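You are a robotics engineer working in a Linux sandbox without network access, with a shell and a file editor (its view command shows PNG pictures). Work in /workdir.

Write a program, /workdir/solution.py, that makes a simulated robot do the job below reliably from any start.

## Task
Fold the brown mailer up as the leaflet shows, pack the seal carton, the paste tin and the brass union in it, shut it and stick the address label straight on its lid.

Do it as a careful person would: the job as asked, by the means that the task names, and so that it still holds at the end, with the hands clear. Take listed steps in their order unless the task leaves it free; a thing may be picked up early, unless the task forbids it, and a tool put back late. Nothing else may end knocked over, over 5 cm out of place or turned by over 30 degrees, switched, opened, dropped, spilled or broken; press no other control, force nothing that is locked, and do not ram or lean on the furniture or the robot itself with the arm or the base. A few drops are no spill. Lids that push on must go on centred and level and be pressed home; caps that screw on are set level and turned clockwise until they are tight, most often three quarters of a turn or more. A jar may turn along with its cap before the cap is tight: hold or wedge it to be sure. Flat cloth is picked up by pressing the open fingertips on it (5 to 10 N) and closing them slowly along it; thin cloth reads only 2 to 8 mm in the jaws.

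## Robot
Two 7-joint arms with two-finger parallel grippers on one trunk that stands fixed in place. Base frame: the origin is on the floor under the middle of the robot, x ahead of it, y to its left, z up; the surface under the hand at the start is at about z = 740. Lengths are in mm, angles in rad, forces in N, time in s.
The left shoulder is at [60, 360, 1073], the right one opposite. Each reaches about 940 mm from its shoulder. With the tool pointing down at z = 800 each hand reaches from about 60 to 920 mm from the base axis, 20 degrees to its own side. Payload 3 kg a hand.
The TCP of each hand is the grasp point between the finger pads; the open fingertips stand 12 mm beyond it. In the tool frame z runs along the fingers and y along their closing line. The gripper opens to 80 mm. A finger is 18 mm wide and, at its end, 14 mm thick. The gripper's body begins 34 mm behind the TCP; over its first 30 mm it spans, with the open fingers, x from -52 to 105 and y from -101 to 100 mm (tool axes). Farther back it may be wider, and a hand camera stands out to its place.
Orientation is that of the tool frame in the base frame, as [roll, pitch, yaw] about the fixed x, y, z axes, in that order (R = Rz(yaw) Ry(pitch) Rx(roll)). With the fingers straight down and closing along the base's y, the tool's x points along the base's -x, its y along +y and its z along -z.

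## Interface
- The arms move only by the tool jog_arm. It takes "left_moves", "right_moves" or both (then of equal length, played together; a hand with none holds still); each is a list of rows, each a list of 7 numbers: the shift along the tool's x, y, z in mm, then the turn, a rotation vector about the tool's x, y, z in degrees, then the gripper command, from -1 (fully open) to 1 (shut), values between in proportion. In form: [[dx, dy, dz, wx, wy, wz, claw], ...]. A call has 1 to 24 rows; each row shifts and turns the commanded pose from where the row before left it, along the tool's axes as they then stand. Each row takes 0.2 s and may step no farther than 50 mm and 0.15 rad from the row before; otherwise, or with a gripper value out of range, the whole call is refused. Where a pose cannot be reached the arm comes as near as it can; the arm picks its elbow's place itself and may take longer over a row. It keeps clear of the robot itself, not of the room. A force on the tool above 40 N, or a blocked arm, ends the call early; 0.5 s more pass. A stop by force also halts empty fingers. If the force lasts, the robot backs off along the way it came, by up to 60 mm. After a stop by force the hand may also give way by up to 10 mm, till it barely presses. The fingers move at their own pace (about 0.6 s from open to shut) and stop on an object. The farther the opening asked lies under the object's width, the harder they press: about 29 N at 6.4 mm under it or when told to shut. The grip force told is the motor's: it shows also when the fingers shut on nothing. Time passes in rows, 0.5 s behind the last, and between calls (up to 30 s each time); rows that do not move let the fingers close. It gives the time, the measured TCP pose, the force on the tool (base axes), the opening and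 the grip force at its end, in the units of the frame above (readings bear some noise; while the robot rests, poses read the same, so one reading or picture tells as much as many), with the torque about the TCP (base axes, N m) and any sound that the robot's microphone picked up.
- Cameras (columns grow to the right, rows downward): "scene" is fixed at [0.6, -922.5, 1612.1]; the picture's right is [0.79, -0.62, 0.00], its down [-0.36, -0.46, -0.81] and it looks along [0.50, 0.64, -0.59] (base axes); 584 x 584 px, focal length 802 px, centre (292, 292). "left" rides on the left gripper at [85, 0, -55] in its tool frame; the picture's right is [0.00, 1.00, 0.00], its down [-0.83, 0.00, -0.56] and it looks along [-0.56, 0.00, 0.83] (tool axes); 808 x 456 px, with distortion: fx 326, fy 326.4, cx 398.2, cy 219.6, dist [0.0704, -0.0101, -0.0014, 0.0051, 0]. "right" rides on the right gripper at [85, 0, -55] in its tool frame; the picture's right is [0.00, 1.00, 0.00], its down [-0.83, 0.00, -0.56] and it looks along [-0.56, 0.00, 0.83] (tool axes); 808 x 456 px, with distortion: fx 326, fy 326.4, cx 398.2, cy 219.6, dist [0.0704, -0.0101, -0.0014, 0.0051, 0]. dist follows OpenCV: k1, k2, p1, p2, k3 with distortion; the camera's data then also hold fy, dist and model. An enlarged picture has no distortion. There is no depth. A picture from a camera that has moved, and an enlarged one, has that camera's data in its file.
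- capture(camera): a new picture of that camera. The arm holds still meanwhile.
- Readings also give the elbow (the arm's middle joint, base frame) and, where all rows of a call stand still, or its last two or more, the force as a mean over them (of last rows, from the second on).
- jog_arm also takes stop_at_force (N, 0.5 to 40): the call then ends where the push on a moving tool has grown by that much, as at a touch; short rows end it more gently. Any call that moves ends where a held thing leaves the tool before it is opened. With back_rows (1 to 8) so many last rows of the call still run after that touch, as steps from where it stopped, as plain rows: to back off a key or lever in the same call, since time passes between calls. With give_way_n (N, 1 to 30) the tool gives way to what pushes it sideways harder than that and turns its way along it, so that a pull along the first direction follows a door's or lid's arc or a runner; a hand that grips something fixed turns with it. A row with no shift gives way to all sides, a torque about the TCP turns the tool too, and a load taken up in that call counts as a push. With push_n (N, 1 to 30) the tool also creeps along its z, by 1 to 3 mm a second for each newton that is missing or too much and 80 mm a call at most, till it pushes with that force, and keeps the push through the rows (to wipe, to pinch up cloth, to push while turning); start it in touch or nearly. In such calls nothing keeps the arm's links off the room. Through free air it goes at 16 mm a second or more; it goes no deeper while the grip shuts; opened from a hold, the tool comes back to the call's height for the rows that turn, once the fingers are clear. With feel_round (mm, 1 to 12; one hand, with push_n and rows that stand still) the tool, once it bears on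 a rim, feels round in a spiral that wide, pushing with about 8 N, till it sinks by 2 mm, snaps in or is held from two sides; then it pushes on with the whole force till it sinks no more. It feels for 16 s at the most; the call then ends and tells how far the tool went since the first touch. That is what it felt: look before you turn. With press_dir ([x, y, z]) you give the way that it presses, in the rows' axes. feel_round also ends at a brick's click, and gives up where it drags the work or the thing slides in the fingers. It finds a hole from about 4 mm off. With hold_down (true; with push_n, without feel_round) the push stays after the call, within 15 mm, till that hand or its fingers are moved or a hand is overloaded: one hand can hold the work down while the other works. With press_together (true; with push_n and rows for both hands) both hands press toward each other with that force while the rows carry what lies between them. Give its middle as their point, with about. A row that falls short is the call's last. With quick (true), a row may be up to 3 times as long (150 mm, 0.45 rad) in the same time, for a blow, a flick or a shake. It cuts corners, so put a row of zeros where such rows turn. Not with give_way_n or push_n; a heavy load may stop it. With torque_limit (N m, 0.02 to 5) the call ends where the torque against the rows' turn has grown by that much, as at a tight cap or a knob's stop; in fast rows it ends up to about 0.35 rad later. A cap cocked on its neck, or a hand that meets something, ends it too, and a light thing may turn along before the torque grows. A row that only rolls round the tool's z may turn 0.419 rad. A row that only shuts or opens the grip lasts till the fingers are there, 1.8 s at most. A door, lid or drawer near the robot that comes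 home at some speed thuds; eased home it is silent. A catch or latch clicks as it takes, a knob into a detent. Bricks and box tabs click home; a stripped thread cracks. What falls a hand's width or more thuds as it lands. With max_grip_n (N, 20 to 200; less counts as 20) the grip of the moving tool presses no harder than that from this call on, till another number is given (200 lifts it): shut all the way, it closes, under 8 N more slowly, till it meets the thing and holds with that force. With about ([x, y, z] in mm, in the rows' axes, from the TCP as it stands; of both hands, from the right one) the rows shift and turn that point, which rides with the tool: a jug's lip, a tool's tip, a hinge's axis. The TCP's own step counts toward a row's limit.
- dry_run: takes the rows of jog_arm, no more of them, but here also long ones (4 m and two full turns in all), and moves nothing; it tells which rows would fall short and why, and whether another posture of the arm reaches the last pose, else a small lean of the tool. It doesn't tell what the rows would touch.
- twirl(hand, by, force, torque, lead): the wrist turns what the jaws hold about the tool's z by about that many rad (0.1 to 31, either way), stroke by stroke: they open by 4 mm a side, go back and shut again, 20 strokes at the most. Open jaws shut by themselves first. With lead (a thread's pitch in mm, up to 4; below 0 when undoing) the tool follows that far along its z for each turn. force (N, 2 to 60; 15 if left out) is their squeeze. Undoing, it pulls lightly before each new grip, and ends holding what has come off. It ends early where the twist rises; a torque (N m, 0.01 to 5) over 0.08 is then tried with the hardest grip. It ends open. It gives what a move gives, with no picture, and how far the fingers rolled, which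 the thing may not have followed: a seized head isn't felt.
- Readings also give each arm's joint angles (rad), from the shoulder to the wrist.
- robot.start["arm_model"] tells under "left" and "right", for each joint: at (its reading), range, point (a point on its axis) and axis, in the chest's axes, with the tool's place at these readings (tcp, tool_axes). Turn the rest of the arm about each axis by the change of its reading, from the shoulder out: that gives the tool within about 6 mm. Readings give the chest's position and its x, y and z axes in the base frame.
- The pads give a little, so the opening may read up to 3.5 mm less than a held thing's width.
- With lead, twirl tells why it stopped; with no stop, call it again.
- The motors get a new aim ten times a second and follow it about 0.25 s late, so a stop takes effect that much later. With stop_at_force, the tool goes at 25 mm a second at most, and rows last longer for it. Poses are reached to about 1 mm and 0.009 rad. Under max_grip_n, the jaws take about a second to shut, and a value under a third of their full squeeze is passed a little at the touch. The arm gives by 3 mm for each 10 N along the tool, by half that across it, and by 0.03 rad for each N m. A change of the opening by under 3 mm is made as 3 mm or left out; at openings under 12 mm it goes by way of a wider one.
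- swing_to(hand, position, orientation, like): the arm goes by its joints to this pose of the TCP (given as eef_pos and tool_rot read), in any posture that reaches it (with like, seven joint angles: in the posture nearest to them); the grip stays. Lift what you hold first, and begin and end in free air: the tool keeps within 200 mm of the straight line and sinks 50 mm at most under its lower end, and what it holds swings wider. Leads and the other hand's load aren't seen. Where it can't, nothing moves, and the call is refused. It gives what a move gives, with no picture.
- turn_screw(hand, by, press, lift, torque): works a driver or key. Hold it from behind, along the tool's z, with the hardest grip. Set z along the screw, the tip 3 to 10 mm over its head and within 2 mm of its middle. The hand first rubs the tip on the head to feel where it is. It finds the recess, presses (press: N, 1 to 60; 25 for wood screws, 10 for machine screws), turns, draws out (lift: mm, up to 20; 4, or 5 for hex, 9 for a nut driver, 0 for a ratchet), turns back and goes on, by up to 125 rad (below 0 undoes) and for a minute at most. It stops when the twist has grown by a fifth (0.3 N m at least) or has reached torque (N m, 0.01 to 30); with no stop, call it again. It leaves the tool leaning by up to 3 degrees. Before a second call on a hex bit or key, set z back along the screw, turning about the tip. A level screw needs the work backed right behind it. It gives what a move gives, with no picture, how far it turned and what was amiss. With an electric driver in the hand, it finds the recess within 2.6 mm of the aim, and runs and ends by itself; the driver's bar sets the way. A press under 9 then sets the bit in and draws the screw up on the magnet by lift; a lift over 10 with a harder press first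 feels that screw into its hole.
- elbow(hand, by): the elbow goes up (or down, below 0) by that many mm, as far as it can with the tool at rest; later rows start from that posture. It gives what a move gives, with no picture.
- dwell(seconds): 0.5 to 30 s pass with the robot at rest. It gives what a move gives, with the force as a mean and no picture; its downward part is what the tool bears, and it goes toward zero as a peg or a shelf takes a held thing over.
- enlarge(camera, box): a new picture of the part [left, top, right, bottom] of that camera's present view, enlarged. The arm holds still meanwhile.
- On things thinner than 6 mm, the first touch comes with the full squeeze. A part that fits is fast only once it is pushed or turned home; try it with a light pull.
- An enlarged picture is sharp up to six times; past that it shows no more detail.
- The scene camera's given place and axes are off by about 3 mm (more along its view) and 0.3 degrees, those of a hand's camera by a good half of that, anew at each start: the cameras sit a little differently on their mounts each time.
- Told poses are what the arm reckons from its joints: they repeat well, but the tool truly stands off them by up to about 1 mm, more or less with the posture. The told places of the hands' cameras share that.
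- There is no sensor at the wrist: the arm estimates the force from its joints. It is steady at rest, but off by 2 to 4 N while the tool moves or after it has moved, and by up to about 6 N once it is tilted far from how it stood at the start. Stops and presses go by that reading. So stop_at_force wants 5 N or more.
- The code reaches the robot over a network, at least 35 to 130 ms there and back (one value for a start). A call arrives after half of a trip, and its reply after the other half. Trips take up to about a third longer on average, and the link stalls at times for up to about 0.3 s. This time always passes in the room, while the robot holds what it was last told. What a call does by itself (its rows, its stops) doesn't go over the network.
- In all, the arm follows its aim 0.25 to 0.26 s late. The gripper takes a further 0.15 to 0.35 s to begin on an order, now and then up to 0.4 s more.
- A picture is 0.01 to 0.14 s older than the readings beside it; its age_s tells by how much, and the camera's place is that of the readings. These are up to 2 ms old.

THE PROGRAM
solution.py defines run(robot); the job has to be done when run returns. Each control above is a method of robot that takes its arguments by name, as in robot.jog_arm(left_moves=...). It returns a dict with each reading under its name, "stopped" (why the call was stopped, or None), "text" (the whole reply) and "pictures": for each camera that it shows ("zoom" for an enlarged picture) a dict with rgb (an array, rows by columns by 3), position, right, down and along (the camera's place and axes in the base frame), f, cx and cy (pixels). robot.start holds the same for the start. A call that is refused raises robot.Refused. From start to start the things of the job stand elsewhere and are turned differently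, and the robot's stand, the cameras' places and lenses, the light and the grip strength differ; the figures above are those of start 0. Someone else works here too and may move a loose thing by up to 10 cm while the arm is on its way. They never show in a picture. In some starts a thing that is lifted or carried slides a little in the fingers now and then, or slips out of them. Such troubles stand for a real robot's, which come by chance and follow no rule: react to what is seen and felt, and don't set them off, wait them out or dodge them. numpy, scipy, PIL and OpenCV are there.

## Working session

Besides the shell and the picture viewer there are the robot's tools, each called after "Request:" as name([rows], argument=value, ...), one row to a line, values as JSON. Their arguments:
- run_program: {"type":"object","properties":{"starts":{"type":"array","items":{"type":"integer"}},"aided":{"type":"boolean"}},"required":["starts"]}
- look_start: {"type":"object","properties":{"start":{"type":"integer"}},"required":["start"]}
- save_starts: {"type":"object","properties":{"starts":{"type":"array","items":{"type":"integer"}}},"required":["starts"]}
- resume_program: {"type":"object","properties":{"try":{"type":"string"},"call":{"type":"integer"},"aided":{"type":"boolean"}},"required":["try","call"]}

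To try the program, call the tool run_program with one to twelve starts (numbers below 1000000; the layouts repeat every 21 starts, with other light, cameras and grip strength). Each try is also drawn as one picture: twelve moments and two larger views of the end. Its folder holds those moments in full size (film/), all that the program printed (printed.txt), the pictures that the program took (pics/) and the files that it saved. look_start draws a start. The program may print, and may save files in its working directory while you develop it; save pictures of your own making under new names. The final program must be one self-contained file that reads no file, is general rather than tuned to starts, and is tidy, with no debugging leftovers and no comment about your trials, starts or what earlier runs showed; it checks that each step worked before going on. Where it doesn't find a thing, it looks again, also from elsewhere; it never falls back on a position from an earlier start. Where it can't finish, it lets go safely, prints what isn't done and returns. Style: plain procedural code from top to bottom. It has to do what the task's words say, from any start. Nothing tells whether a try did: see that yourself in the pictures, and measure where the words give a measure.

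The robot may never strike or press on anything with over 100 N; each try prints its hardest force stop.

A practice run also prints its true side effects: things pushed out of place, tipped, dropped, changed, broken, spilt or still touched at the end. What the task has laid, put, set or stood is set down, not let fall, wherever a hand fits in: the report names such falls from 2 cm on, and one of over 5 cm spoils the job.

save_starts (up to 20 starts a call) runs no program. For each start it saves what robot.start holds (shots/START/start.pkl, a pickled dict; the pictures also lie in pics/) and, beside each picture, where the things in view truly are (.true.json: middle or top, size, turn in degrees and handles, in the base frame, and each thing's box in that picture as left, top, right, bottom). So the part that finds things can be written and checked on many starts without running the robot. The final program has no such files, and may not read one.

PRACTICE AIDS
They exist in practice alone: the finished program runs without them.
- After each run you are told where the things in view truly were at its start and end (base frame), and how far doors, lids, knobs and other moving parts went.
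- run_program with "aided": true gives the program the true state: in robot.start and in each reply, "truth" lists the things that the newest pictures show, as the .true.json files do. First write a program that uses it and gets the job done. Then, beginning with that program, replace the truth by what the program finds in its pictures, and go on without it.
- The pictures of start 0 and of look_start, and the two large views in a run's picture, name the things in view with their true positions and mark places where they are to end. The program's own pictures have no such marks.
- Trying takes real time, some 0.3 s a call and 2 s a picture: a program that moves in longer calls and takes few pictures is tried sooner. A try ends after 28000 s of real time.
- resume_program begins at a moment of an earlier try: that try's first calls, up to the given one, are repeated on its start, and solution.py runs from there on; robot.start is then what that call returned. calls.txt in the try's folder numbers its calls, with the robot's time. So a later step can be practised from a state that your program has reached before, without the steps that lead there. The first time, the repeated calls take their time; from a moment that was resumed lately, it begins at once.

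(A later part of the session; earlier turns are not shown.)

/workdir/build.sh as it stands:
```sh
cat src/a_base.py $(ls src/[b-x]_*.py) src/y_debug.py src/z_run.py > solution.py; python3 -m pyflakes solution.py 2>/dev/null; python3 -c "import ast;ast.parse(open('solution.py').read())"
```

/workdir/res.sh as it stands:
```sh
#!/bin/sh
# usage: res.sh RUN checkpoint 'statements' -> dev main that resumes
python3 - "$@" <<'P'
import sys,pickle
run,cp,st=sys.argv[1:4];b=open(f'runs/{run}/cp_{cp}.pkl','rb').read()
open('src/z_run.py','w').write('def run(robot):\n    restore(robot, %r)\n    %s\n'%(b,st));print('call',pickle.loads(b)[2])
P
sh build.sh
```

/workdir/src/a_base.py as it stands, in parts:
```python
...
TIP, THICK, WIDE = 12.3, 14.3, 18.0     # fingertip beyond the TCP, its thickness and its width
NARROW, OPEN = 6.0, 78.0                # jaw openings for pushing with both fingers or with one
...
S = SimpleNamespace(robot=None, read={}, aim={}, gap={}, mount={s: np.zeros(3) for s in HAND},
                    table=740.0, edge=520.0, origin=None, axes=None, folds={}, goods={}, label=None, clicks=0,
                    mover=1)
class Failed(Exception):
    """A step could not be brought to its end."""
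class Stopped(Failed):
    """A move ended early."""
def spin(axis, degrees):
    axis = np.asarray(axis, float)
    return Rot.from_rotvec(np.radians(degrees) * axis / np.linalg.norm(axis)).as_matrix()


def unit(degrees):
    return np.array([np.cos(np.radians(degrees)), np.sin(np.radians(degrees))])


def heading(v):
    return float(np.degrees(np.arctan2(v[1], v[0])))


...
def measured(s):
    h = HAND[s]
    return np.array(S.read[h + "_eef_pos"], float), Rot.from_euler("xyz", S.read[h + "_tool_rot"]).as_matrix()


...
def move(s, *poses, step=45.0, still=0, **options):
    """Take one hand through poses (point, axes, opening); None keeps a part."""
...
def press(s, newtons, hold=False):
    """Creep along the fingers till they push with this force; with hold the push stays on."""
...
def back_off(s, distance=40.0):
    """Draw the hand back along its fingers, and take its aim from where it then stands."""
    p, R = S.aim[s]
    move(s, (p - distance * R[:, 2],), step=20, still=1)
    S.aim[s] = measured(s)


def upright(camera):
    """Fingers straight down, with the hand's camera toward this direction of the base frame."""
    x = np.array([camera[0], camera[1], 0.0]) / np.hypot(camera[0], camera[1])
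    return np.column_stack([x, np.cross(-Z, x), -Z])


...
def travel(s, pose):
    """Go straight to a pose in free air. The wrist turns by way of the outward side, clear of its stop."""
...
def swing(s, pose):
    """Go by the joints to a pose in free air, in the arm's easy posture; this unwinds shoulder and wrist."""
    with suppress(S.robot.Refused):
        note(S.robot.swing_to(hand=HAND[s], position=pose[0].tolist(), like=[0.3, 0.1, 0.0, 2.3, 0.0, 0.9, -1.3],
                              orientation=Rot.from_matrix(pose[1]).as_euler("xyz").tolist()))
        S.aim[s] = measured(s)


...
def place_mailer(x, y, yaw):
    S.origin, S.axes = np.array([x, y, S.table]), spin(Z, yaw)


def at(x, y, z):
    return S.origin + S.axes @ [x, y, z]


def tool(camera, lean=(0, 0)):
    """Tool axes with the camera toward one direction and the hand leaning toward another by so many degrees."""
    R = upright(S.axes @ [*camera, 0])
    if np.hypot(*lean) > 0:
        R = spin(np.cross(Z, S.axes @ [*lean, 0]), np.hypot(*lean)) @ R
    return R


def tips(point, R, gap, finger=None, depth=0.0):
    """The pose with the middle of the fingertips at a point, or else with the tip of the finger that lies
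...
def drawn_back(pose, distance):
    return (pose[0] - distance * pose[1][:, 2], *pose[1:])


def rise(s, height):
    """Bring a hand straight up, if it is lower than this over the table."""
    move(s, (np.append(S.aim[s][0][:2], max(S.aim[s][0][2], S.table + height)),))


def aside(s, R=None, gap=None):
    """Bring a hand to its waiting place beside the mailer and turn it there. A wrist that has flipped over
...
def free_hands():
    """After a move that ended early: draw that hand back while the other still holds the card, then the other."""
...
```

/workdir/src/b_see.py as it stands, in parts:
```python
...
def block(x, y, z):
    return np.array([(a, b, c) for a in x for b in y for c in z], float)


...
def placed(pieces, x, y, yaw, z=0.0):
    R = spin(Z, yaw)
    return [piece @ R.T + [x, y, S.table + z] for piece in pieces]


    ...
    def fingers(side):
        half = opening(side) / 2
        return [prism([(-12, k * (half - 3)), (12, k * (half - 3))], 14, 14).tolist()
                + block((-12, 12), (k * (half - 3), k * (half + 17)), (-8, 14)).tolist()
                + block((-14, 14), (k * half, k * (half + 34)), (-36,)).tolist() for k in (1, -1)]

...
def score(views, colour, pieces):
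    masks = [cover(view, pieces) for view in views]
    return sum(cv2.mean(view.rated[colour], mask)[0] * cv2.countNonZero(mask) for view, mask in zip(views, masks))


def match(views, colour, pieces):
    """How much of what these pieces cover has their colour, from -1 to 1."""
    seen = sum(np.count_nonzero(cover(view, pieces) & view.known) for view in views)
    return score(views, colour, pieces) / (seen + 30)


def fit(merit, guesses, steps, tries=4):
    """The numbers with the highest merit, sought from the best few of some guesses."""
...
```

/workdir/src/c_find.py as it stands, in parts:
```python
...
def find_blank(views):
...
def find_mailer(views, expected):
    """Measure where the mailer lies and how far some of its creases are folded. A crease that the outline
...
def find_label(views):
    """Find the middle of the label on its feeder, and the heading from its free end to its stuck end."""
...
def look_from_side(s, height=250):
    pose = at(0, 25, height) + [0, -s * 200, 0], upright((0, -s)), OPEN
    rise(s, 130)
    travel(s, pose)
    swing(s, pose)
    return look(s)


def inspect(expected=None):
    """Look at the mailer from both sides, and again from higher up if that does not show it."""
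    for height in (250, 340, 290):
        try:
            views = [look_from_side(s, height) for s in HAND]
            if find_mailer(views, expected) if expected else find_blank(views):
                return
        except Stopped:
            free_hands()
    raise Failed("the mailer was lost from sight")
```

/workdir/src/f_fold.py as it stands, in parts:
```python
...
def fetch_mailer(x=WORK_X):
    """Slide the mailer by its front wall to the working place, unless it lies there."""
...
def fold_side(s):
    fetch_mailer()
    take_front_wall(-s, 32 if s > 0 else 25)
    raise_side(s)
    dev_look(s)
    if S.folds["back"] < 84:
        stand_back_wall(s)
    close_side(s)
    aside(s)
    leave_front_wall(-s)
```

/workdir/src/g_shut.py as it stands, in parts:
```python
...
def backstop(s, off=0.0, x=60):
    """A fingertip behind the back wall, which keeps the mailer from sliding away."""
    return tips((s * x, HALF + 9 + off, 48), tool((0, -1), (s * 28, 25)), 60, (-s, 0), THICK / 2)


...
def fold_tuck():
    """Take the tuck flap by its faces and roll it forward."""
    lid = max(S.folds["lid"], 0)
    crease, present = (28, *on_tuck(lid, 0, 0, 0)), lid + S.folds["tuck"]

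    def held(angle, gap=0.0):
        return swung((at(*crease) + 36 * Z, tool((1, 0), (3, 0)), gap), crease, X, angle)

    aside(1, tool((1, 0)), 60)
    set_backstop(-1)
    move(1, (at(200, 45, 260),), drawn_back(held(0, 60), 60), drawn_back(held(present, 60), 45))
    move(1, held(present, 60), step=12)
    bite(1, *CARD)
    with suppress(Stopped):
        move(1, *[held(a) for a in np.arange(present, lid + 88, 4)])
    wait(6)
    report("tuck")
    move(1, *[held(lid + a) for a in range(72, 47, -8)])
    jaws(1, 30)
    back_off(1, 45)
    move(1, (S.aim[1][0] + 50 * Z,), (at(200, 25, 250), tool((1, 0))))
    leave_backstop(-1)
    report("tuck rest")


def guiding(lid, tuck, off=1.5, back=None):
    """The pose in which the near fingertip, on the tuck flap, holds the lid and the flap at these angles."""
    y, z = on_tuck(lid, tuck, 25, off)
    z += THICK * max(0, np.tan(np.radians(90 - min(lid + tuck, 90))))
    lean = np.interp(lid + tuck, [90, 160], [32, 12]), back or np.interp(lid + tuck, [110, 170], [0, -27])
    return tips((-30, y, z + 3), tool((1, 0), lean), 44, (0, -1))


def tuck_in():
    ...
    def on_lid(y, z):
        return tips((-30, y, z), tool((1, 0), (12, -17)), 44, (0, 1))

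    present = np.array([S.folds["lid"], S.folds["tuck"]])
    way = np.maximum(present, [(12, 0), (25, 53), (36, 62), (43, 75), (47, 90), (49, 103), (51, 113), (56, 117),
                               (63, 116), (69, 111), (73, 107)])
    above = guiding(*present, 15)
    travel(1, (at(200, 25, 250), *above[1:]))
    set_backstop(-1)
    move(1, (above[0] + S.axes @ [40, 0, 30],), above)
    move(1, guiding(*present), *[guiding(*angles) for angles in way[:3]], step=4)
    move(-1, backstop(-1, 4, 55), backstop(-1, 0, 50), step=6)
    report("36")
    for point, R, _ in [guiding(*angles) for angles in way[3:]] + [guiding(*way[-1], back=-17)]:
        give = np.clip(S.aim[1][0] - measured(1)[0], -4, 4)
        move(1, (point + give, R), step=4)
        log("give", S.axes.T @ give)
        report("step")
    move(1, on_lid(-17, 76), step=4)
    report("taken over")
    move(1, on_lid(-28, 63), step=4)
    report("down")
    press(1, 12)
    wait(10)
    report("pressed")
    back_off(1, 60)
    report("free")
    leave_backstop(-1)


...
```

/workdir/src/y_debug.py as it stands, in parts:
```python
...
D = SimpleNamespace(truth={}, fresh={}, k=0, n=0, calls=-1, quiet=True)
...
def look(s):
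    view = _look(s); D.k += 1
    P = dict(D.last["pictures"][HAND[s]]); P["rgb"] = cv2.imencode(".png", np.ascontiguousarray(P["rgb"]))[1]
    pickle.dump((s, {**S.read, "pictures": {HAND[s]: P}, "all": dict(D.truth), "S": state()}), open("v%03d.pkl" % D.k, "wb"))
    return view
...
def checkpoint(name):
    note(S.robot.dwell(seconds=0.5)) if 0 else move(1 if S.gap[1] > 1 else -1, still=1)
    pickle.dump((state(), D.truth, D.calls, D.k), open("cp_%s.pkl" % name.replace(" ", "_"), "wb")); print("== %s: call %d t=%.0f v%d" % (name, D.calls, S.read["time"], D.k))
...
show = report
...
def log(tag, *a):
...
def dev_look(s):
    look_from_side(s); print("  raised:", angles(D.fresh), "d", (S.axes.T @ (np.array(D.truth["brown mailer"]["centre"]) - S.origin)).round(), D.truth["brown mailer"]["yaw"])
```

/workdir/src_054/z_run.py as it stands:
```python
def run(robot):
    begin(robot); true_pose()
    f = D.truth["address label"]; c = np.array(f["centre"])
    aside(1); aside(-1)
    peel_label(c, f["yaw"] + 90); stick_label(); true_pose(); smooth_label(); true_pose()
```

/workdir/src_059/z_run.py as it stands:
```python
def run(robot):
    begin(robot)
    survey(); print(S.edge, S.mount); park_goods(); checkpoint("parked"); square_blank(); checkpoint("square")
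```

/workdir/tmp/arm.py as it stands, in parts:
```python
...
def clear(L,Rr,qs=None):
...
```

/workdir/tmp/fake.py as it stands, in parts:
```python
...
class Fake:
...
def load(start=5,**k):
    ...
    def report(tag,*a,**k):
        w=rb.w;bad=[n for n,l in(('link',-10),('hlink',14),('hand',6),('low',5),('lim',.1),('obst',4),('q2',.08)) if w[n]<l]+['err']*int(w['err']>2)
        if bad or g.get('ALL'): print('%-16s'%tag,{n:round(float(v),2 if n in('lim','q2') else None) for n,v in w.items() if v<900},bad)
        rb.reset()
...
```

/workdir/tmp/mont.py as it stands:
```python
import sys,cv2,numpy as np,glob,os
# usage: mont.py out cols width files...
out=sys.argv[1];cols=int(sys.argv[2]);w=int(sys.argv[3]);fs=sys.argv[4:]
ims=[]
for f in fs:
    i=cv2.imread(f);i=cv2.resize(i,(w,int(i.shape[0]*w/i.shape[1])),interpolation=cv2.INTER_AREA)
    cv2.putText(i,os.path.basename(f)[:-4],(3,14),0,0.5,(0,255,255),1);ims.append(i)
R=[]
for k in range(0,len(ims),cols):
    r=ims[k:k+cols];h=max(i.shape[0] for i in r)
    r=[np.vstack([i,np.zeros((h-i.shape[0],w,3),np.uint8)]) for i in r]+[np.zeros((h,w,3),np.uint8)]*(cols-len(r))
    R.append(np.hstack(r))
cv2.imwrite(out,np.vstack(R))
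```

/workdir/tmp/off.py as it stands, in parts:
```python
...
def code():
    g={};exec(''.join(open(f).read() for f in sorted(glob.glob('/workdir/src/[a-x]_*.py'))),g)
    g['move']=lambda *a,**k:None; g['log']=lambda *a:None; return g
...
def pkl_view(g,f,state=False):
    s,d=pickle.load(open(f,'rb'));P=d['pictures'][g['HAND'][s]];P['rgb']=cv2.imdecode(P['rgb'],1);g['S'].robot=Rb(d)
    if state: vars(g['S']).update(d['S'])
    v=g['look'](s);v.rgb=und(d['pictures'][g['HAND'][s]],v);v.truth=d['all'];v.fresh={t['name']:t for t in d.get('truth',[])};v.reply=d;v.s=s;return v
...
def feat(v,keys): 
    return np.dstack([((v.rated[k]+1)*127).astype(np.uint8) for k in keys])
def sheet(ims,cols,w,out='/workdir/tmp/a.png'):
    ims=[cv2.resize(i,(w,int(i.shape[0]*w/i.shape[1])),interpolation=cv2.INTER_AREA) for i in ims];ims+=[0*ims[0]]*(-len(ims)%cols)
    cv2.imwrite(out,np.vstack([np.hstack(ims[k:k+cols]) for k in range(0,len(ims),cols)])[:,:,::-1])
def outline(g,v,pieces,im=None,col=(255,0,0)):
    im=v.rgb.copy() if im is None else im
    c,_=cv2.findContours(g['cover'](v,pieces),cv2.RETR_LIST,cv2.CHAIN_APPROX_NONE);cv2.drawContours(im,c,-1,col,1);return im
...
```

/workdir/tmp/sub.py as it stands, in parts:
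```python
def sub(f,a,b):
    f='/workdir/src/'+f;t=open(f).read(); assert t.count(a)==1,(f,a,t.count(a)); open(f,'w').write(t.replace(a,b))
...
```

View /workdir/tmp/a.png

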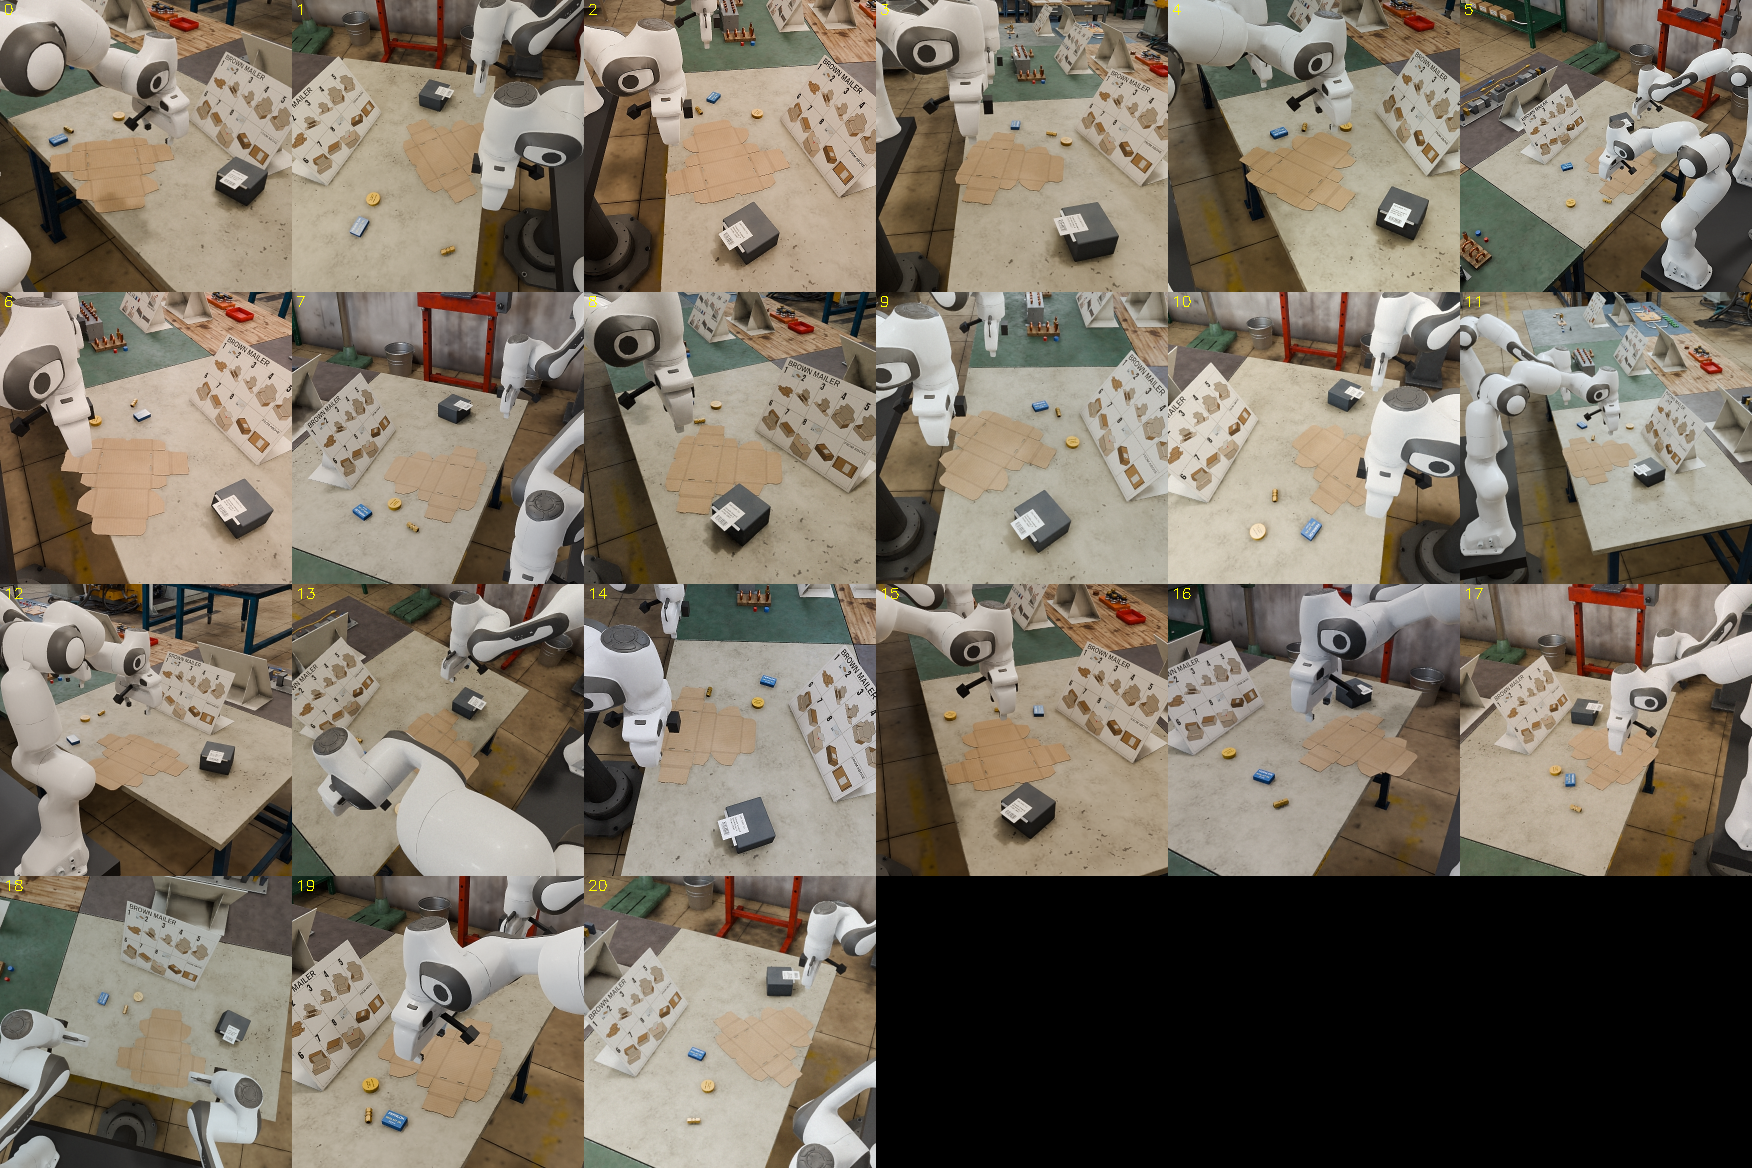

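```bash
cd /workdir; cat runs/054_start5/printed.txt | cut -c1-260; ls runs/054_start5/pics | head -40; cat runs/053_start5/printed.txt | cut -c1-260 | head -30
```

```text
pose [558.8 153. ] -92.4
grip t=756 [799.0, -233.0, 823.0] [54.0, 74.0, 0.0] -116.0 0 [815.0, 831.0] tip [ 777.5 -219.1  822.7] F [0.4 3.8 1.7] o 0.5 [ 1.   1.1 -1.   1.8 -0.6 -0.   0.2]
free t=761 [802.0, -234.0, 879.0] [54.0, 74.0, 0.0] -116.0 42 [855.0, 904.0] tip [ 786.4 -223.2  895.8] F [ 1.9  2.8 -0.4] o 0.5 [ 1.   0.9 -0.9  1.9 -0.7  0.   0.1]
low t=775 [564.0, 152.0, 811.0] [54.0, 74.0, 0.0] -92.0 10 [800.0, 821.0] tip [539.  154.9 813.3] F [2.1 2.7 1.6] o 0.5 [ 1.7  1.  -0.9  1.9 -0.6  0.2  0.3]
pinned t=781 [564.0, 151.0, 810.0] [54.0, 74.0, 0.0] -92.0 15 [799.0, 821.0] tip [539.3 154.5 813.8] F [1.6 2.5 1. ] o 0.5 [ 1.7  1.  -0.9  1.9 -0.6  0.2  0.3]
back t=786 [561.0, 151.0, 800.0] [54.0, 74.0, 0.0] -92.0 2 [799.0, 801.0] tip [511.2 155.5 815.4] F [1.9 3.2 2.3] o 11.7 [ 1.8  1.  -0.9  1.9 -0.6  0.2  0.4]
off t=794 [561.0, 151.0, 799.0] [54.0, 74.0, 0.0] -92.0 3 [797.0, 801.0] tip [486.  156.7 834.9] F [0.  2.7 2.1] o 11.7 [ 1.9  0.9 -1.   2.  -0.7  0.2  0.4]
pose [557.8 152.9] -92.4
smooth t=838 [563.0, 153.0, 799.0] [54.0, 74.0, 0.0] -92.0 3 [797.0, 801.0] tip [586.3 152.1 806.9] F [-0.5 -0.7 -1.5] o 25.5 [ 1.   0.9 -0.3  1.4  0.3  0.9  0.7]
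pose [559.6 154.4] -92.3
609_scene.json
609_scene.png
610_left.json
610_left.png
611_right.json
611_right.png
619_left.json
619_left.png
620_right.json
620_right.png
623_left.json
623_left.png
624_right.json
624_right.png
629_left.json
629_left.png
630_right.json
630_right.png
634_left.json
634_left.png
635_right.json
635_right.png
639_left.json
639_left.png
640_right.json
640_right.png
646_left.json
646_left.png
647_right.json
647_right.png
648_scene.json
648_scene.png
649_left.json
649_left.png
650_right.json
650_right.png
685_left.json
685_left.png
686_right.json
686_right.png
pose [558.8 153. ] -92.4
(566, -267) 5 38 every row is in reach
(566, -267) 5 50 every row is in reach
(595, -380) 19 38 every row is in reach
(595, -380) 19 50 every row is in reach
(592, -377) 28 38 every row is in reach
(592, -377) 28 50 every row is in reach
(630, -331) -19 38 every row is in reach
(630, -331) -19 50 every row is in reach
(604, -299) 21 38 every row is in reach
(604, -299) 21 50 every row is in reach
(656, -317) -13 38 every row is in reach
(656, -317) -13 50 every row is in reach
(735, -439) 22 38 every row is in reach
(735, -439) 22 50 every row is in reach
(790, -362) 9 38 every row is in reach
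(790, -362) 9 50 every row is in reach
(809, -101) 6 38 every row is in reach
(809, -101) 6 50 every row is in reach
```

```bash
cd /workdir/runs/054_start5/pics; python3 ../../../tmp/mont.py ../../../tmp/a.png 3 600 610_left.png 611_right.png 620_right.png 623_left.png 624_right.png 639_left.png 649_left.png 650_right.png 686_right.png
```

```text
(no output)
```

View /workdir/tmp/a.png

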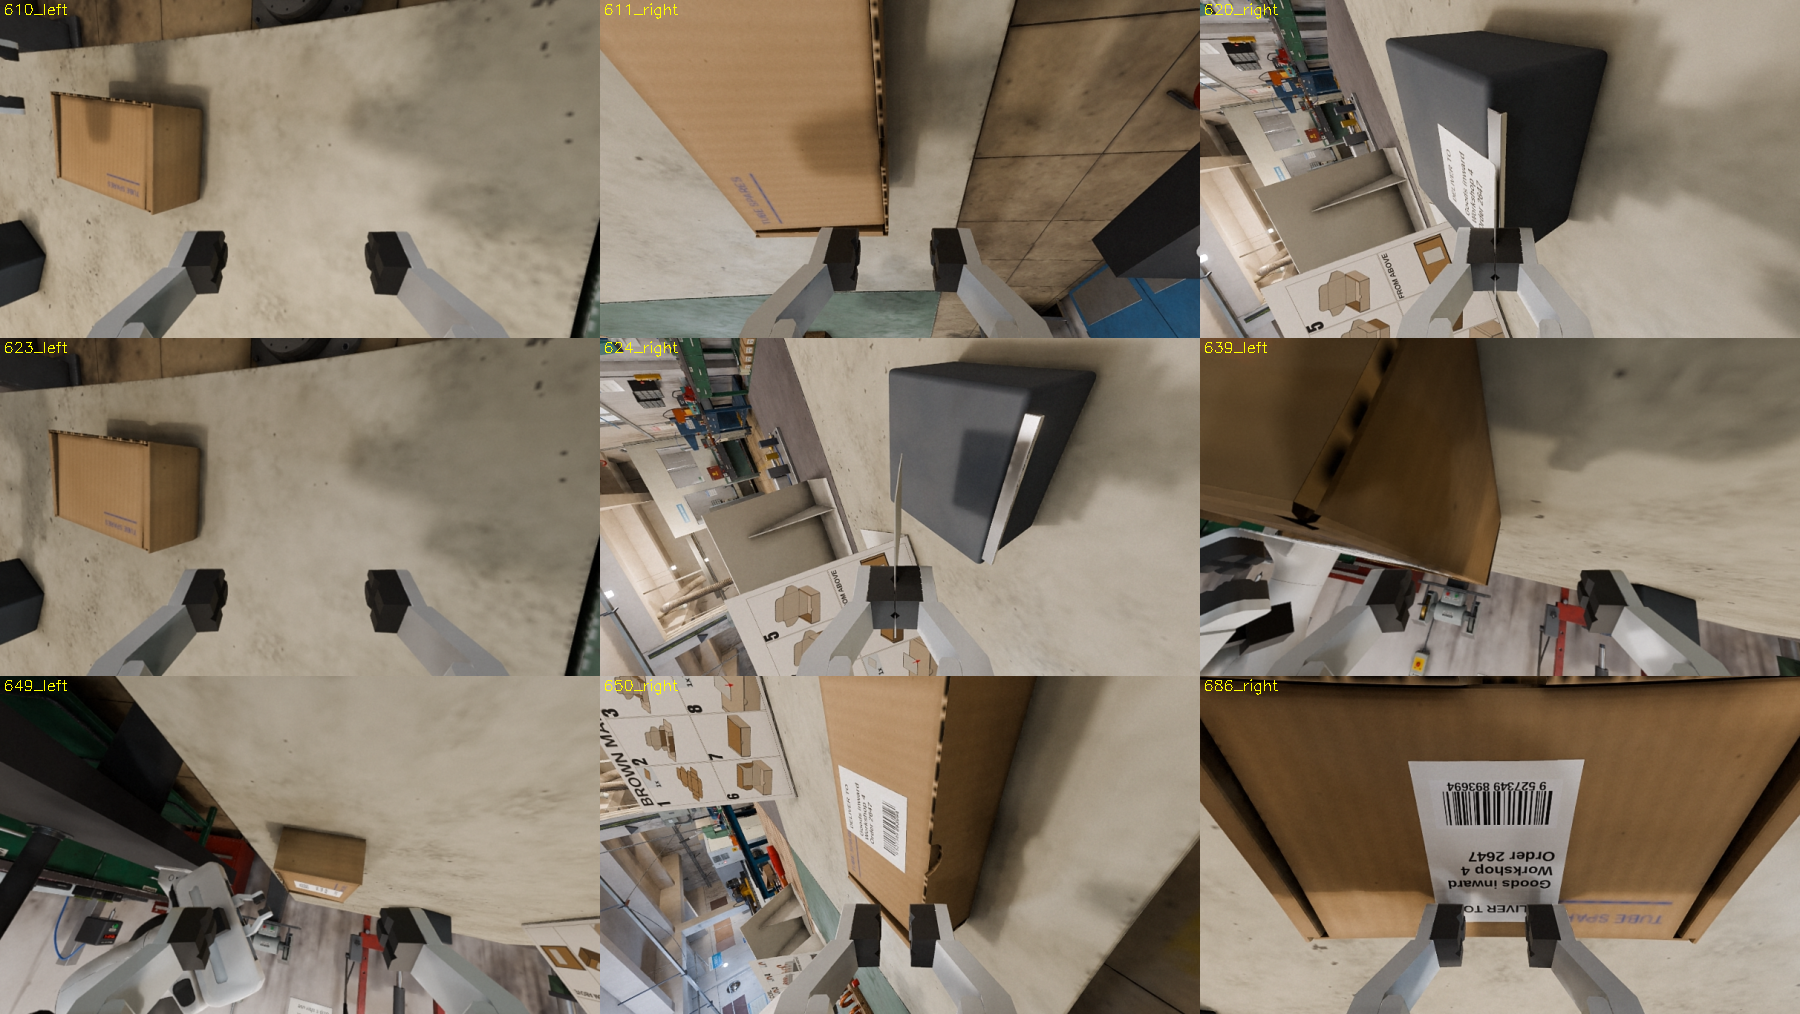

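```bash
cd /workdir; cat > src/h_label.py <<'EOF'


# ---------------------------------------------------------------- the label

SLANT = 38.0                            # how far the fingers point down while they hold the label
BEYOND = 25.0                           # how far the middle of the held label should lie beyond the fingertips
LID_TOP = 60.0


def label_hold(point, along, gap):
    """The right hand's pose with its fingertips at a point, pointing along a heading and closing from above."""
    R = spin(np.cross([*unit(along), 0], Z), 90 - SLANT) @ upright(unit(along - 90))
    return point - TIP * R[:, 2], R, gap


def seek_label():
    """Measure the label on its feeder from close by; if it is not there, look for it from farther off."""
    back, height = 30, 190
    for farther in (60, 140, 0, 100):
        spot = S.label[:2]
        pose = np.array([*(spot - back * unit(S.label[2])), S.table + height]), upright((-1, 0)), OPEN
        rise(1, 190)
        travel(1, pose)
        swing(1, pose)
        found = find_label([look(1)])
        if found and height == 190 and np.linalg.norm(S.label[:2] - spot) < 25:
            return
        back, height = (30, 190) if found else (farther, 300)
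    raise Failed("the label was not seen on its feeder")


def peel_label():
    along = S.label[2]
    ahead = np.append(unit(along), 0)
    end = np.append(S.label[:2], S.table + 81) - 21 * ahead
    travel(1, label_hold(end - 50 * ahead + 70 * Z, along, 34))
    move(1, label_hold(end - 35 * ahead, along, 34))
    move(1, label_hold(end, along, 34), step=10)
    move(1, (None, None, 0), still=5)
    show("grip")
    move(1, *[label_hold(end + 11 * k * Z + 0.6 * k * k * ahead, along, 0) for k in (1, 2, 3, 4)], step=3)
    move(1, (S.aim[1][0] + 30 * Z,), step=8)
    show("free")


def over_lid(y, z, gap=0, lie=(0, BEYOND, 0)):
    """The pose that holds the label over the lid, whichever way it lies in the fingers."""
    p, R, _ = label_hold(at(0, y, LID_TOP + z), heading(S.axes[:, 1]), gap)
    Q = R @ spin(Y, -lie[2])
    return p + (TIP + BEYOND) * R[:, 2] - Q @ [lie[0], 0, TIP + lie[1]], Q, gap


def label_lie():
    """How the label lies in the fingers, seen against the lid: across them, beyond their tips, and turned."""
    def held(across, beyond, turn):
        return [(block((-27, 27), (0,), (-37, 37)) @ spin(Y, turn).T + [across, 0, TIP + beyond]) @ R.T + p]

    move(1, over_lid(-30, 90), step=25)
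    move(1, over_lid(-30, 54), step=10)
    p, R = measured(1)
    for height in (230, 300):
        view = look_from_side(-1, height)
        lie = fit(lambda *lie: score([view], "paper", held(*lie)), [(0, BEYOND, 0)], (4, 4, 5))
        log("lie", lie, match([view], "paper", held(*lie)), R.T @ (D.truth["address label"]["centre"] - p) - TIP * Z, D.truth["address label"]["yaw"] - heading(S.axes[:, 0]))
        if match([view], "paper", held(*lie)) > 0.5 and np.all(np.abs(lie - (0, BEYOND, 0)) < (20, 15, 25)):
            return lie
    raise Stopped("the label is not in the fingers")


def lay_label(lie):
    """Lay the label down from its far end, pin it there with the left hand and draw the right one out."""
    def held(*way):
        return [over_lid(*point, lie=lie) for point in way]

    pin = tips((-8, 26, LID_TOP + 12), tool((-1, 0), (-35, 12)), 70, (0, -1), THICK / 2)
    aside(-1, pin[1], 70)
    move(1, *held((-9, 46)), step=10)
    with suppress(Stopped):
        move(1, *held((-9, 39), (-14, 32), (-19, 22), (-22, 13)), step=2)
    show("low")
    move(-1, drawn_back(pin, 70), drawn_back(pin, 15))
    move(-1, (pin[0] - 9 * Z,), step=3)
    move(-1, (pin[0] - 12 * Z,), step=1)
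    show("pinned")
    move(1, *held((-22, 13, 8)), still=3)
    move(1, *held((-31, 15, 10), (-50, 15, 12)), step=2)
    show("back")
    move(1, *held((-75, 35, 12)), step=10)
    move(-1, (pin[0] + 10 * Z,), step=5)
    back_off(-1, 70)
    aside(-1)
    move(1, *held((-90, 130, 12)))
    show("off")


def label_on_lid():
    """Where the label lies on the lid and how far it is turned there, or None."""
    def stuck(x, y, turn):
        return placed([block((-27, 27), (-37, 37), (LID_TOP,))], *at(x, y, 0)[:2], heading(S.axes[:, 0]) + turn)

    views = inspect(dict(lid=90))
    lie = fit(lambda *lie: score(views, "paper", stuck(*lie)), [(x, 0, 0) for x in range(-40, 41, 20)], (5, 5, 5))
    log("on lid", lie, match(views, "paper", stuck(*lie)), S.axes.T @ (D.truth["address label"]["centre"] - S.origin))
    return lie if match(views, "paper", stuck(*lie)) > 0.5 else None


def smooth_label(lie):
    """Press the label on all over."""
    def over(y, gap, z):
        return tips((lie[0], lie[1] + y, LID_TOP + z), tool((0, -1)), gap)

    aside(-1)
    travel(1, over(28, NARROW, 60))
    for gap, row in ((NARROW, (28, 10, -9, -27)), (26, (-27, -9, 10, 28))):
        for y in row:
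            move(1, over(y, gap, 10), step=15)
            move(1, over(y, gap, 3), step=4)
            press(1, 8)
            back_off(1, 10)
    show("smooth")
    aside(1)


def stick_label():
    fetch_mailer()
    for _ in range(3):
        try:
            seek_label()
            peel_label()
            if not find_mailer([look_from_side(-1)], dict(lid=90)):
                find_mailer([look_from_side(-1, 340)], dict(lid=90))
            checkpoint("peeled")
            lay_label(label_lie())
        except Stopped:
            free_hands()
        lie = label_on_lid()
        if lie is not None:
            smooth_label(lie)
            lie = label_on_lid()
            if lie is None or np.any(np.abs(lie) > (20, 14, 5)):
                raise Failed("the label does not lie straight on the middle of the lid")
            return
    raise Failed("the label could not be brought onto the lid")
EOF
cat > tmp/e1.py <<'EOF'
from sub import *
f='../src/g_shut.py'
sub(f,'''return tips((-30, y, z + 3), tool''','''return tips((-37, y, z + 3), tool''')
sub(f,'''return tips((-30, y, z), tool''','''return tips((-37, y, z), tool''')
sub(f,'backstop(-1, 4, 55), backstop(-1, 0, 50)','backstop(-1, 4, 55), backstop(-1, 0, 47)')
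sub(f,'''    move(1, on_lid(-17, 76), step=4)
    report("taken over")
    move(1, on_lid(-28, 63), step=4)
''','''    with suppress(Stopped):
        move(1, on_lid(-17, 76), step=4)
    report("taken over")
    move(1, on_lid(-28, 64), step=4, stop_at_force=15)
''')
sub('../src/c_find.py','''            if find_mailer(views, expected) if expected else find_blank(views):
                return
''','''            if find_mailer(views, expected) if expected else find_blank(views):
                return views
''')
sub('../src/f_fold.py','    dev_look(s)\n','')
EOF
cd tmp; python3 e1.py; cat > t10.py <<'EOF'
from fake import *
import arm
g,rb=load(5);globals().update({k:v for k,v in g.items() if not k.startswith('__') and k not in('mailer','ik')})
place_mailer(560,150,-90)
W=[(2,48),(25,53),(36,62),(43,75),(47,90),(51,113),(63,116),(73,107)]
def row(name,poses,bx):
    out=[]
    for P,x in zip(poses,bx):
        c=arm.clear(backstop(-1,0,x),P);out.append('%d/%d/%d'%(c['link'],c['handlink'],c['hand']))
    print(name,*out)
ol=lambda y,z:tips((-37, y, z), tool((1, 0), (12, -17)), 44, (0, 1))
row('new',[guiding(*w) for w in W]+[guiding(73,107,back=-17),ol(-17,76),ol(-28,63),drawn_back(ol(-28,63),60)],[60,60]+[47]*10)
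for h in (230,300):
  c=arm.clear((at(0,25,h)+[0,200,0],upright((0,1)),78),over_lid(-30,54));print(c)
EOF
cd ..; ./res.sh 070_start15 tuck 'D.quiet=("taken over","down","pressed","free","36"); fold(shut_lid, dict(lid=90, tuck=90), dict(lid=84, tuck=75)); checkpoint("shut"); D.quiet=True; stick_label()'; cd tmp; python3 t10.py
```

```text
call 703
new 68/13/26 63/45/40 49/48/22 44/46/20 45/41/29 52/40/44 65/54/45 74/65/41 56/54/19 66/63/29 79/77/35 85/73/77
{'link': 140, 'handlink': 145, 'hand': 136, 'low': 62, 'err': np.float64(0.0), 'lim': np.float64(0.77)}
{'link': 201, 'handlink': 163, 'hand': 164, 'low': 62, 'err': np.float64(0.0), 'lim': np.float64(0.84)}
```

```bash
cd /workdir; sed -i 's/held((-9, 46))/held((-7, 46))/; s/held((-9, 39), (-14, 32), (-19, 22), (-22, 13))/held((-7, 39), (-12, 32), (-17, 22), (-20, 13))/; s/held((-22, 13, 8))/held((-20, 13, 8))/; s/held((-31, 15, 10), (-50, 15, 12))/held((-29, 15, 10), (-48, 15, 12))/; s/np.any(np.abs(lie) > (20, 14, 5))/np.any(np.abs(lie - (0, 4, 0)) > (20, 14, 5))/; s/\[(x, 0, 0) for x in range(-40, 41, 20)\]/[(x, 4, 0) for x in range(-40, 41, 20)]/' src/h_label.py; ./res.sh 070_start15 tuck 'D.quiet=("taken over","down","pressed","free","36"); fold(shut_lid, dict(lid=90, tuck=90), dict(lid=84, tuck=75)); checkpoint("shut"); D.quiet=True; stick_label()'
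```

```text
call 703
```

Request:
resume_program(try="070_start15", call=703, aided=true)

```text
start 15: the program crashed; ended at 1275 s after 67 calls; force stops 0; side effects: none; picture: runs/072_start15/film.png
truly, at the start (base frame, mm): brown mailer middle [652.0, -99.0, 741.0], turned -1.0 degrees; seal carton middle [858.0, 158.0, 748.0], turned 73.0 degrees; brown mailer inside top [652.0, -95.0, 743.0], turned -1.0 degrees; paste tin middle [510.0, 237.0, 748.0], turned 138.0 degrees; brass union middle [712.0, 218.0, 748.0], turned 166.0 degrees; address label middle [592.0, -377.0, 815.0], turned -62.0 degrees; label feeder middle [632.0, -355.0, 777.0], turned -62.0 degrees; brown mailer front wall middle [650.0, -181.0, 741.0], turned to 0.0 degrees (shut 90.0, open 0.0); brown mailer left front ear middle [537.0, -177.0, 741.0], turned to -0.0 degrees (shut 90.0, open 0.0); brown mailer tuck flap middle [658.0, 142.0, 741.0], turned to -0.0 degrees (shut 90.0, open 0.0); brown mailer left outer wall middle [529.0, -96.0, 741.0], turned to -0.0 degrees (shut 90.0, open 0.0); brown mailer left lid wing middle [553.0, 68.0, 741.0], turned to 0.0 degrees (shut 90.0, open 0.0); brown mailer left wall top middle [497.0, -95.0, 741.0], turned to 0.0 degrees (shut 90.0, open 0.0); brown mailer lid middle [656.0, 64.0, 741.0], turned to -0.0 degrees (shut 90.0, open 0.0); brown mailer right front ear middle [763.0, -183.0, 741.0], turned to -0.0 degrees (shut 90.0, open 0.0); brown mailer left inner wall middle [465.0, -94.0, 741.0], turned to 0.0 degrees (shut 90.0, open 0.0)
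truly, at the end (base frame, mm): address label middle [592.0, -377.0, 815.0], turned -62.0 degrees; brown mailer left wall top middle [553.0, 238.0, 800.0], turned to 89.9 degrees (shut 90.0, open 0.0); brown mailer left lid wing middle [551.0, 227.0, 785.0], turned to 96.8 degrees (shut 90.0, open 0.0); brown mailer left outer wall middle [553.0, 241.0, 771.0], turned to 89.5 degrees (shut 90.0, open 0.0); label feeder middle [632.0, -355.0, 777.0], turned -62.0 degrees; brown mailer lid middle [558.0, 148.0, 806.0], turned to 81.5 degrees (shut 90.0, open 0.0); brown mailer back wall middle [610.0, 150.0, 771.0], turned to 91.3 degrees (shut 90.0, open 0.0); brown mailer tuck flap middle [507.0, 145.0, 787.0], turned to 96.9 degrees (shut 90.0, open 0.0); brown mailer front wall middle [503.0, 145.0, 770.0], turned to 88.9 degrees (shut 90.0, open 0.0); brown mailer right wall top middle [562.0, 58.0, 800.0], turned to 89.8 degrees (shut 90.0, open 0.0); brown mailer right lid wing middle [559.0, 68.0, 785.0], turned to 96.3 degrees (shut 90.0, open 0.0); brown mailer right outer wall middle [562.0, 54.0, 771.0], turned to 89.5 degrees (shut 90.0, open 0.0)
truly, parts that move: brown mailer front wall turns from 90 (shut) to 0 (open) degrees: 0 at the start, 0 to 89.9 on the way, 88.9 at the end; brown mailer left front ear turns from 90 (shut) to 0 (open) degrees: -0 at the start, -0 to 89.5 on the way, 89.5 at the end; brown mailer tuck flap turns from 90 (shut) to 0 (open) degrees: -0 at the start, -0 to 117 on the way, 96.9 at the end; brown mailer left outer wall turns from 90 (shut) to 0 (open) degrees: -0 at the start, -0 to 89.5 on the way, 89.5 at the end; brown mailer left lid wing turns from 90 (shut) to 0 (open) degrees: 0 at the start, 0 to 97.9 on the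 way, 96.8 at the end; brown mailer left wall top turns from 90 (shut) to 0 (open) degrees: 0 at the start, 0 to 89.9 on the way, 89.9 at the end; brown mailer lid turns from 90 (shut) to 0 (open) degrees: -0 at the start, -0 to 81.5 on the way, 81.5 at the end; brown mailer right front ear turns from 90 (shut) to 0 (open) degrees: -0 at the start, -0 to -0 on the way, -0 at the end
36             t=1210 b=91 f=90 Lwing=98 lid=30 Rwing=96 tuck flap=76 | d [-2. -2.  1.] -89.0 0 L [-1. -2. -2.] R [-2.  0.  5.] o 60 45
  give t=1212 [ 0.4 -0.7 -1.2]
  give t=1213 [ 0.7 -0.5 -1.2]
  give t=1214 [ 1.3  0.3 -1.2]
  give t=1215 [ 0.8  1.  -1.5]
  give t=1216 [ 0.8  0.5 -0.9]
  give t=1218 [ 0.8  0.4 -1.7]
  give t=1219 [ 0.3 -0.4 -1. ]
  give t=1220 [ 0.2 -0.7 -1.7]
  give t=1222 [ 0.4 -0.1 -1.3]
taken over     t=1223 b=91 f=90 Lwing=97 lid=77 Rwing=96 tuck flap=100 | d [-5. -4.  1.] -87.0 0 L [-1. -3. -0.] R [-2.  2.  3.] o 60 43
  !! right t=1225 stopped in row 5 (right hand): the force on the tool changed by as much as was asked; the  err [ 6.  -0.1  9.2] [] [ 1.1  0.7 -0.2  1.8  0.2  0.2 -0.7]
  mailer t=1251 [557. 145. -87.] err [-0.2 -3.1 -0.4] 0.96 lid=90/82 tuck flap=90/97
== shut: call 750 t=1253 v54
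  label t=1259 [ 592. -377.   29.] err [ 0.1 -0.1  0.9] 0.95
  label t=1266 [ 592. -377.   29.] err [-0.2 -0.   0.6] 0.96
  label t=1270 [ 592. -377.   29.] err [-0.   0.3  0.8] 0.95
  label t=1275 [ 592. -377.   28.] err [ 0.3 -0.   0.5] 0.96
Traceback (most recent call last):
  File "solution.py", line 1550, in run
    D.quiet=("taken over","down","pressed","free","36"); fold(shut_lid, dict(lid=90, tuck=90), dict(lid=84, tuck=75)); checkpoint("shut"); D.quiet=True; stick_label()
                                                                                                                                                         ~~~~~~~~~~~^^
  File "solution.py", line 1420, in stick_label
    seek_label()
    ~~~~~~~~~~^^
  File "solution.py", line 1321, in seek_label
    raise Failed("the label was not seen on its feeder")
<run_path>.Failed: the label was not seen on its feeder
```

```bash
cd /workdir
cat tmp/v11.py; cat tmp/off.py; ls runs/072_start15/*.pkl
```

```text
from off import *
g=code();S=g['S'];globals().update({k:v for k,v in g.items() if not k.startswith('__')});g['log']=print
run=sys.argv[1];V=[pkl_view(g,f'/workdir/runs/{run}/v{int(j):03d}.pkl',True) for j in sys.argv[2:]]
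sheet([x for v in V for x in (outline(g,v,placed(mailer(S.folds),*S.origin[:2],heading(S.axes[:,0]))),feat(v,('card','yellow','blue')))],2,540)
"offline vision helper: feeds saved pictures to look()"
import sys,glob,json,pickle,cv2,numpy as np
from scipy.spatial.transform import Rotation as Rot
sys.path.insert(0,'/workdir/tmp')
np.set_printoptions(precision=1,suppress=True,linewidth=200)
def code():
    g={};exec(''.join(open(f).read() for f in sorted(glob.glob('/workdir/src/[a-x]_*.py'))),g)
    g['move']=lambda *a,**k:None; g['log']=lambda *a:None; return g
class Rb:
    def __init__(s,d): s.d=d
    def capture(s,camera): return s.d
def pkl_view(g,f,state=False):
    s,d=pickle.load(open(f,'rb'));P=d['pictures'][g['HAND'][s]];P['rgb']=cv2.imdecode(P['rgb'],1);g['S'].robot=Rb(d)
    if state: vars(g['S']).update(d['S'])
    v=g['look'](s);v.rgb=und(d['pictures'][g['HAND'][s]],v);v.truth=d['all'];v.fresh={t['name']:t for t in d.get('truth',[])};v.reply=d;v.s=s;return v
def und(P,v):
    K=np.array([[v.focal[0],0,v.centre[0]],[0,v.focal[1],v.centre[1]],[0,0,1]]);return cv2.undistort(np.ascontiguousarray(P['rgb']),K,np.array(P['dist']))
def feat(v,keys): 
    return np.dstack([((v.rated[k]+1)*127).astype(np.uint8) for k in keys])
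def sheet(ims,cols,w,out='/workdir/tmp/a.png'):
    ims=[cv2.resize(i,(w,int(i.shape[0]*w/i.shape[1])),interpolation=cv2.INTER_AREA) for i in ims];ims+=[0*ims[0]]*(-len(ims)%cols)
    cv2.imwrite(out,np.vstack([np.hstack(ims[k:k+cols]) for k in range(0,len(ims),cols)])[:,:,::-1])
def outline(g,v,pieces,im=None,col=(255,0,0)):
    im=v.rgb.copy() if im is None else im
    c,_=cv2.findContours(g['cover'](v,pieces),cv2.RETR_LIST,cv2.CHAIN_APPROX_NONE);cv2.drawContours(im,c,-1,col,1);return im
RUNS=sorted(glob.glob('/workdir/runs/055_*'))
runs/072_start15/cp_shut.pkl
runs/072_start15/v053.pkl
runs/072_start15/v054.pkl
runs/072_start15/v055.pkl
runs/072_start15/v056.pkl
runs/072_start15/v057.pkl
runs/072_start15/v058.pkl
```

```bash
cd /workdir/tmp; cat > v14.py <<'EOF'
from off import *
g=code();S=g['S'];globals().update({k:v for k,v in g.items() if not k.startswith('__')});g['log']=print
V=[pkl_view(g,f'/workdir/runs/072_start15/v{j:03d}.pkl',True) for j in (55,56)]
feeder=[block((-1, 104), (-58, 58), (0, 74))]
for v in V: print(match([v],'dark',placed(feeder,592,-377,28)))
sheet([x for v in V for x in (outline(g,v,placed(feeder,592,-377,28)),feat(v,('dark','white','card')))],2,640)
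EOF
python3 v14.py
```

```text
-0.049544122660224454
-0.015068007260007043
```

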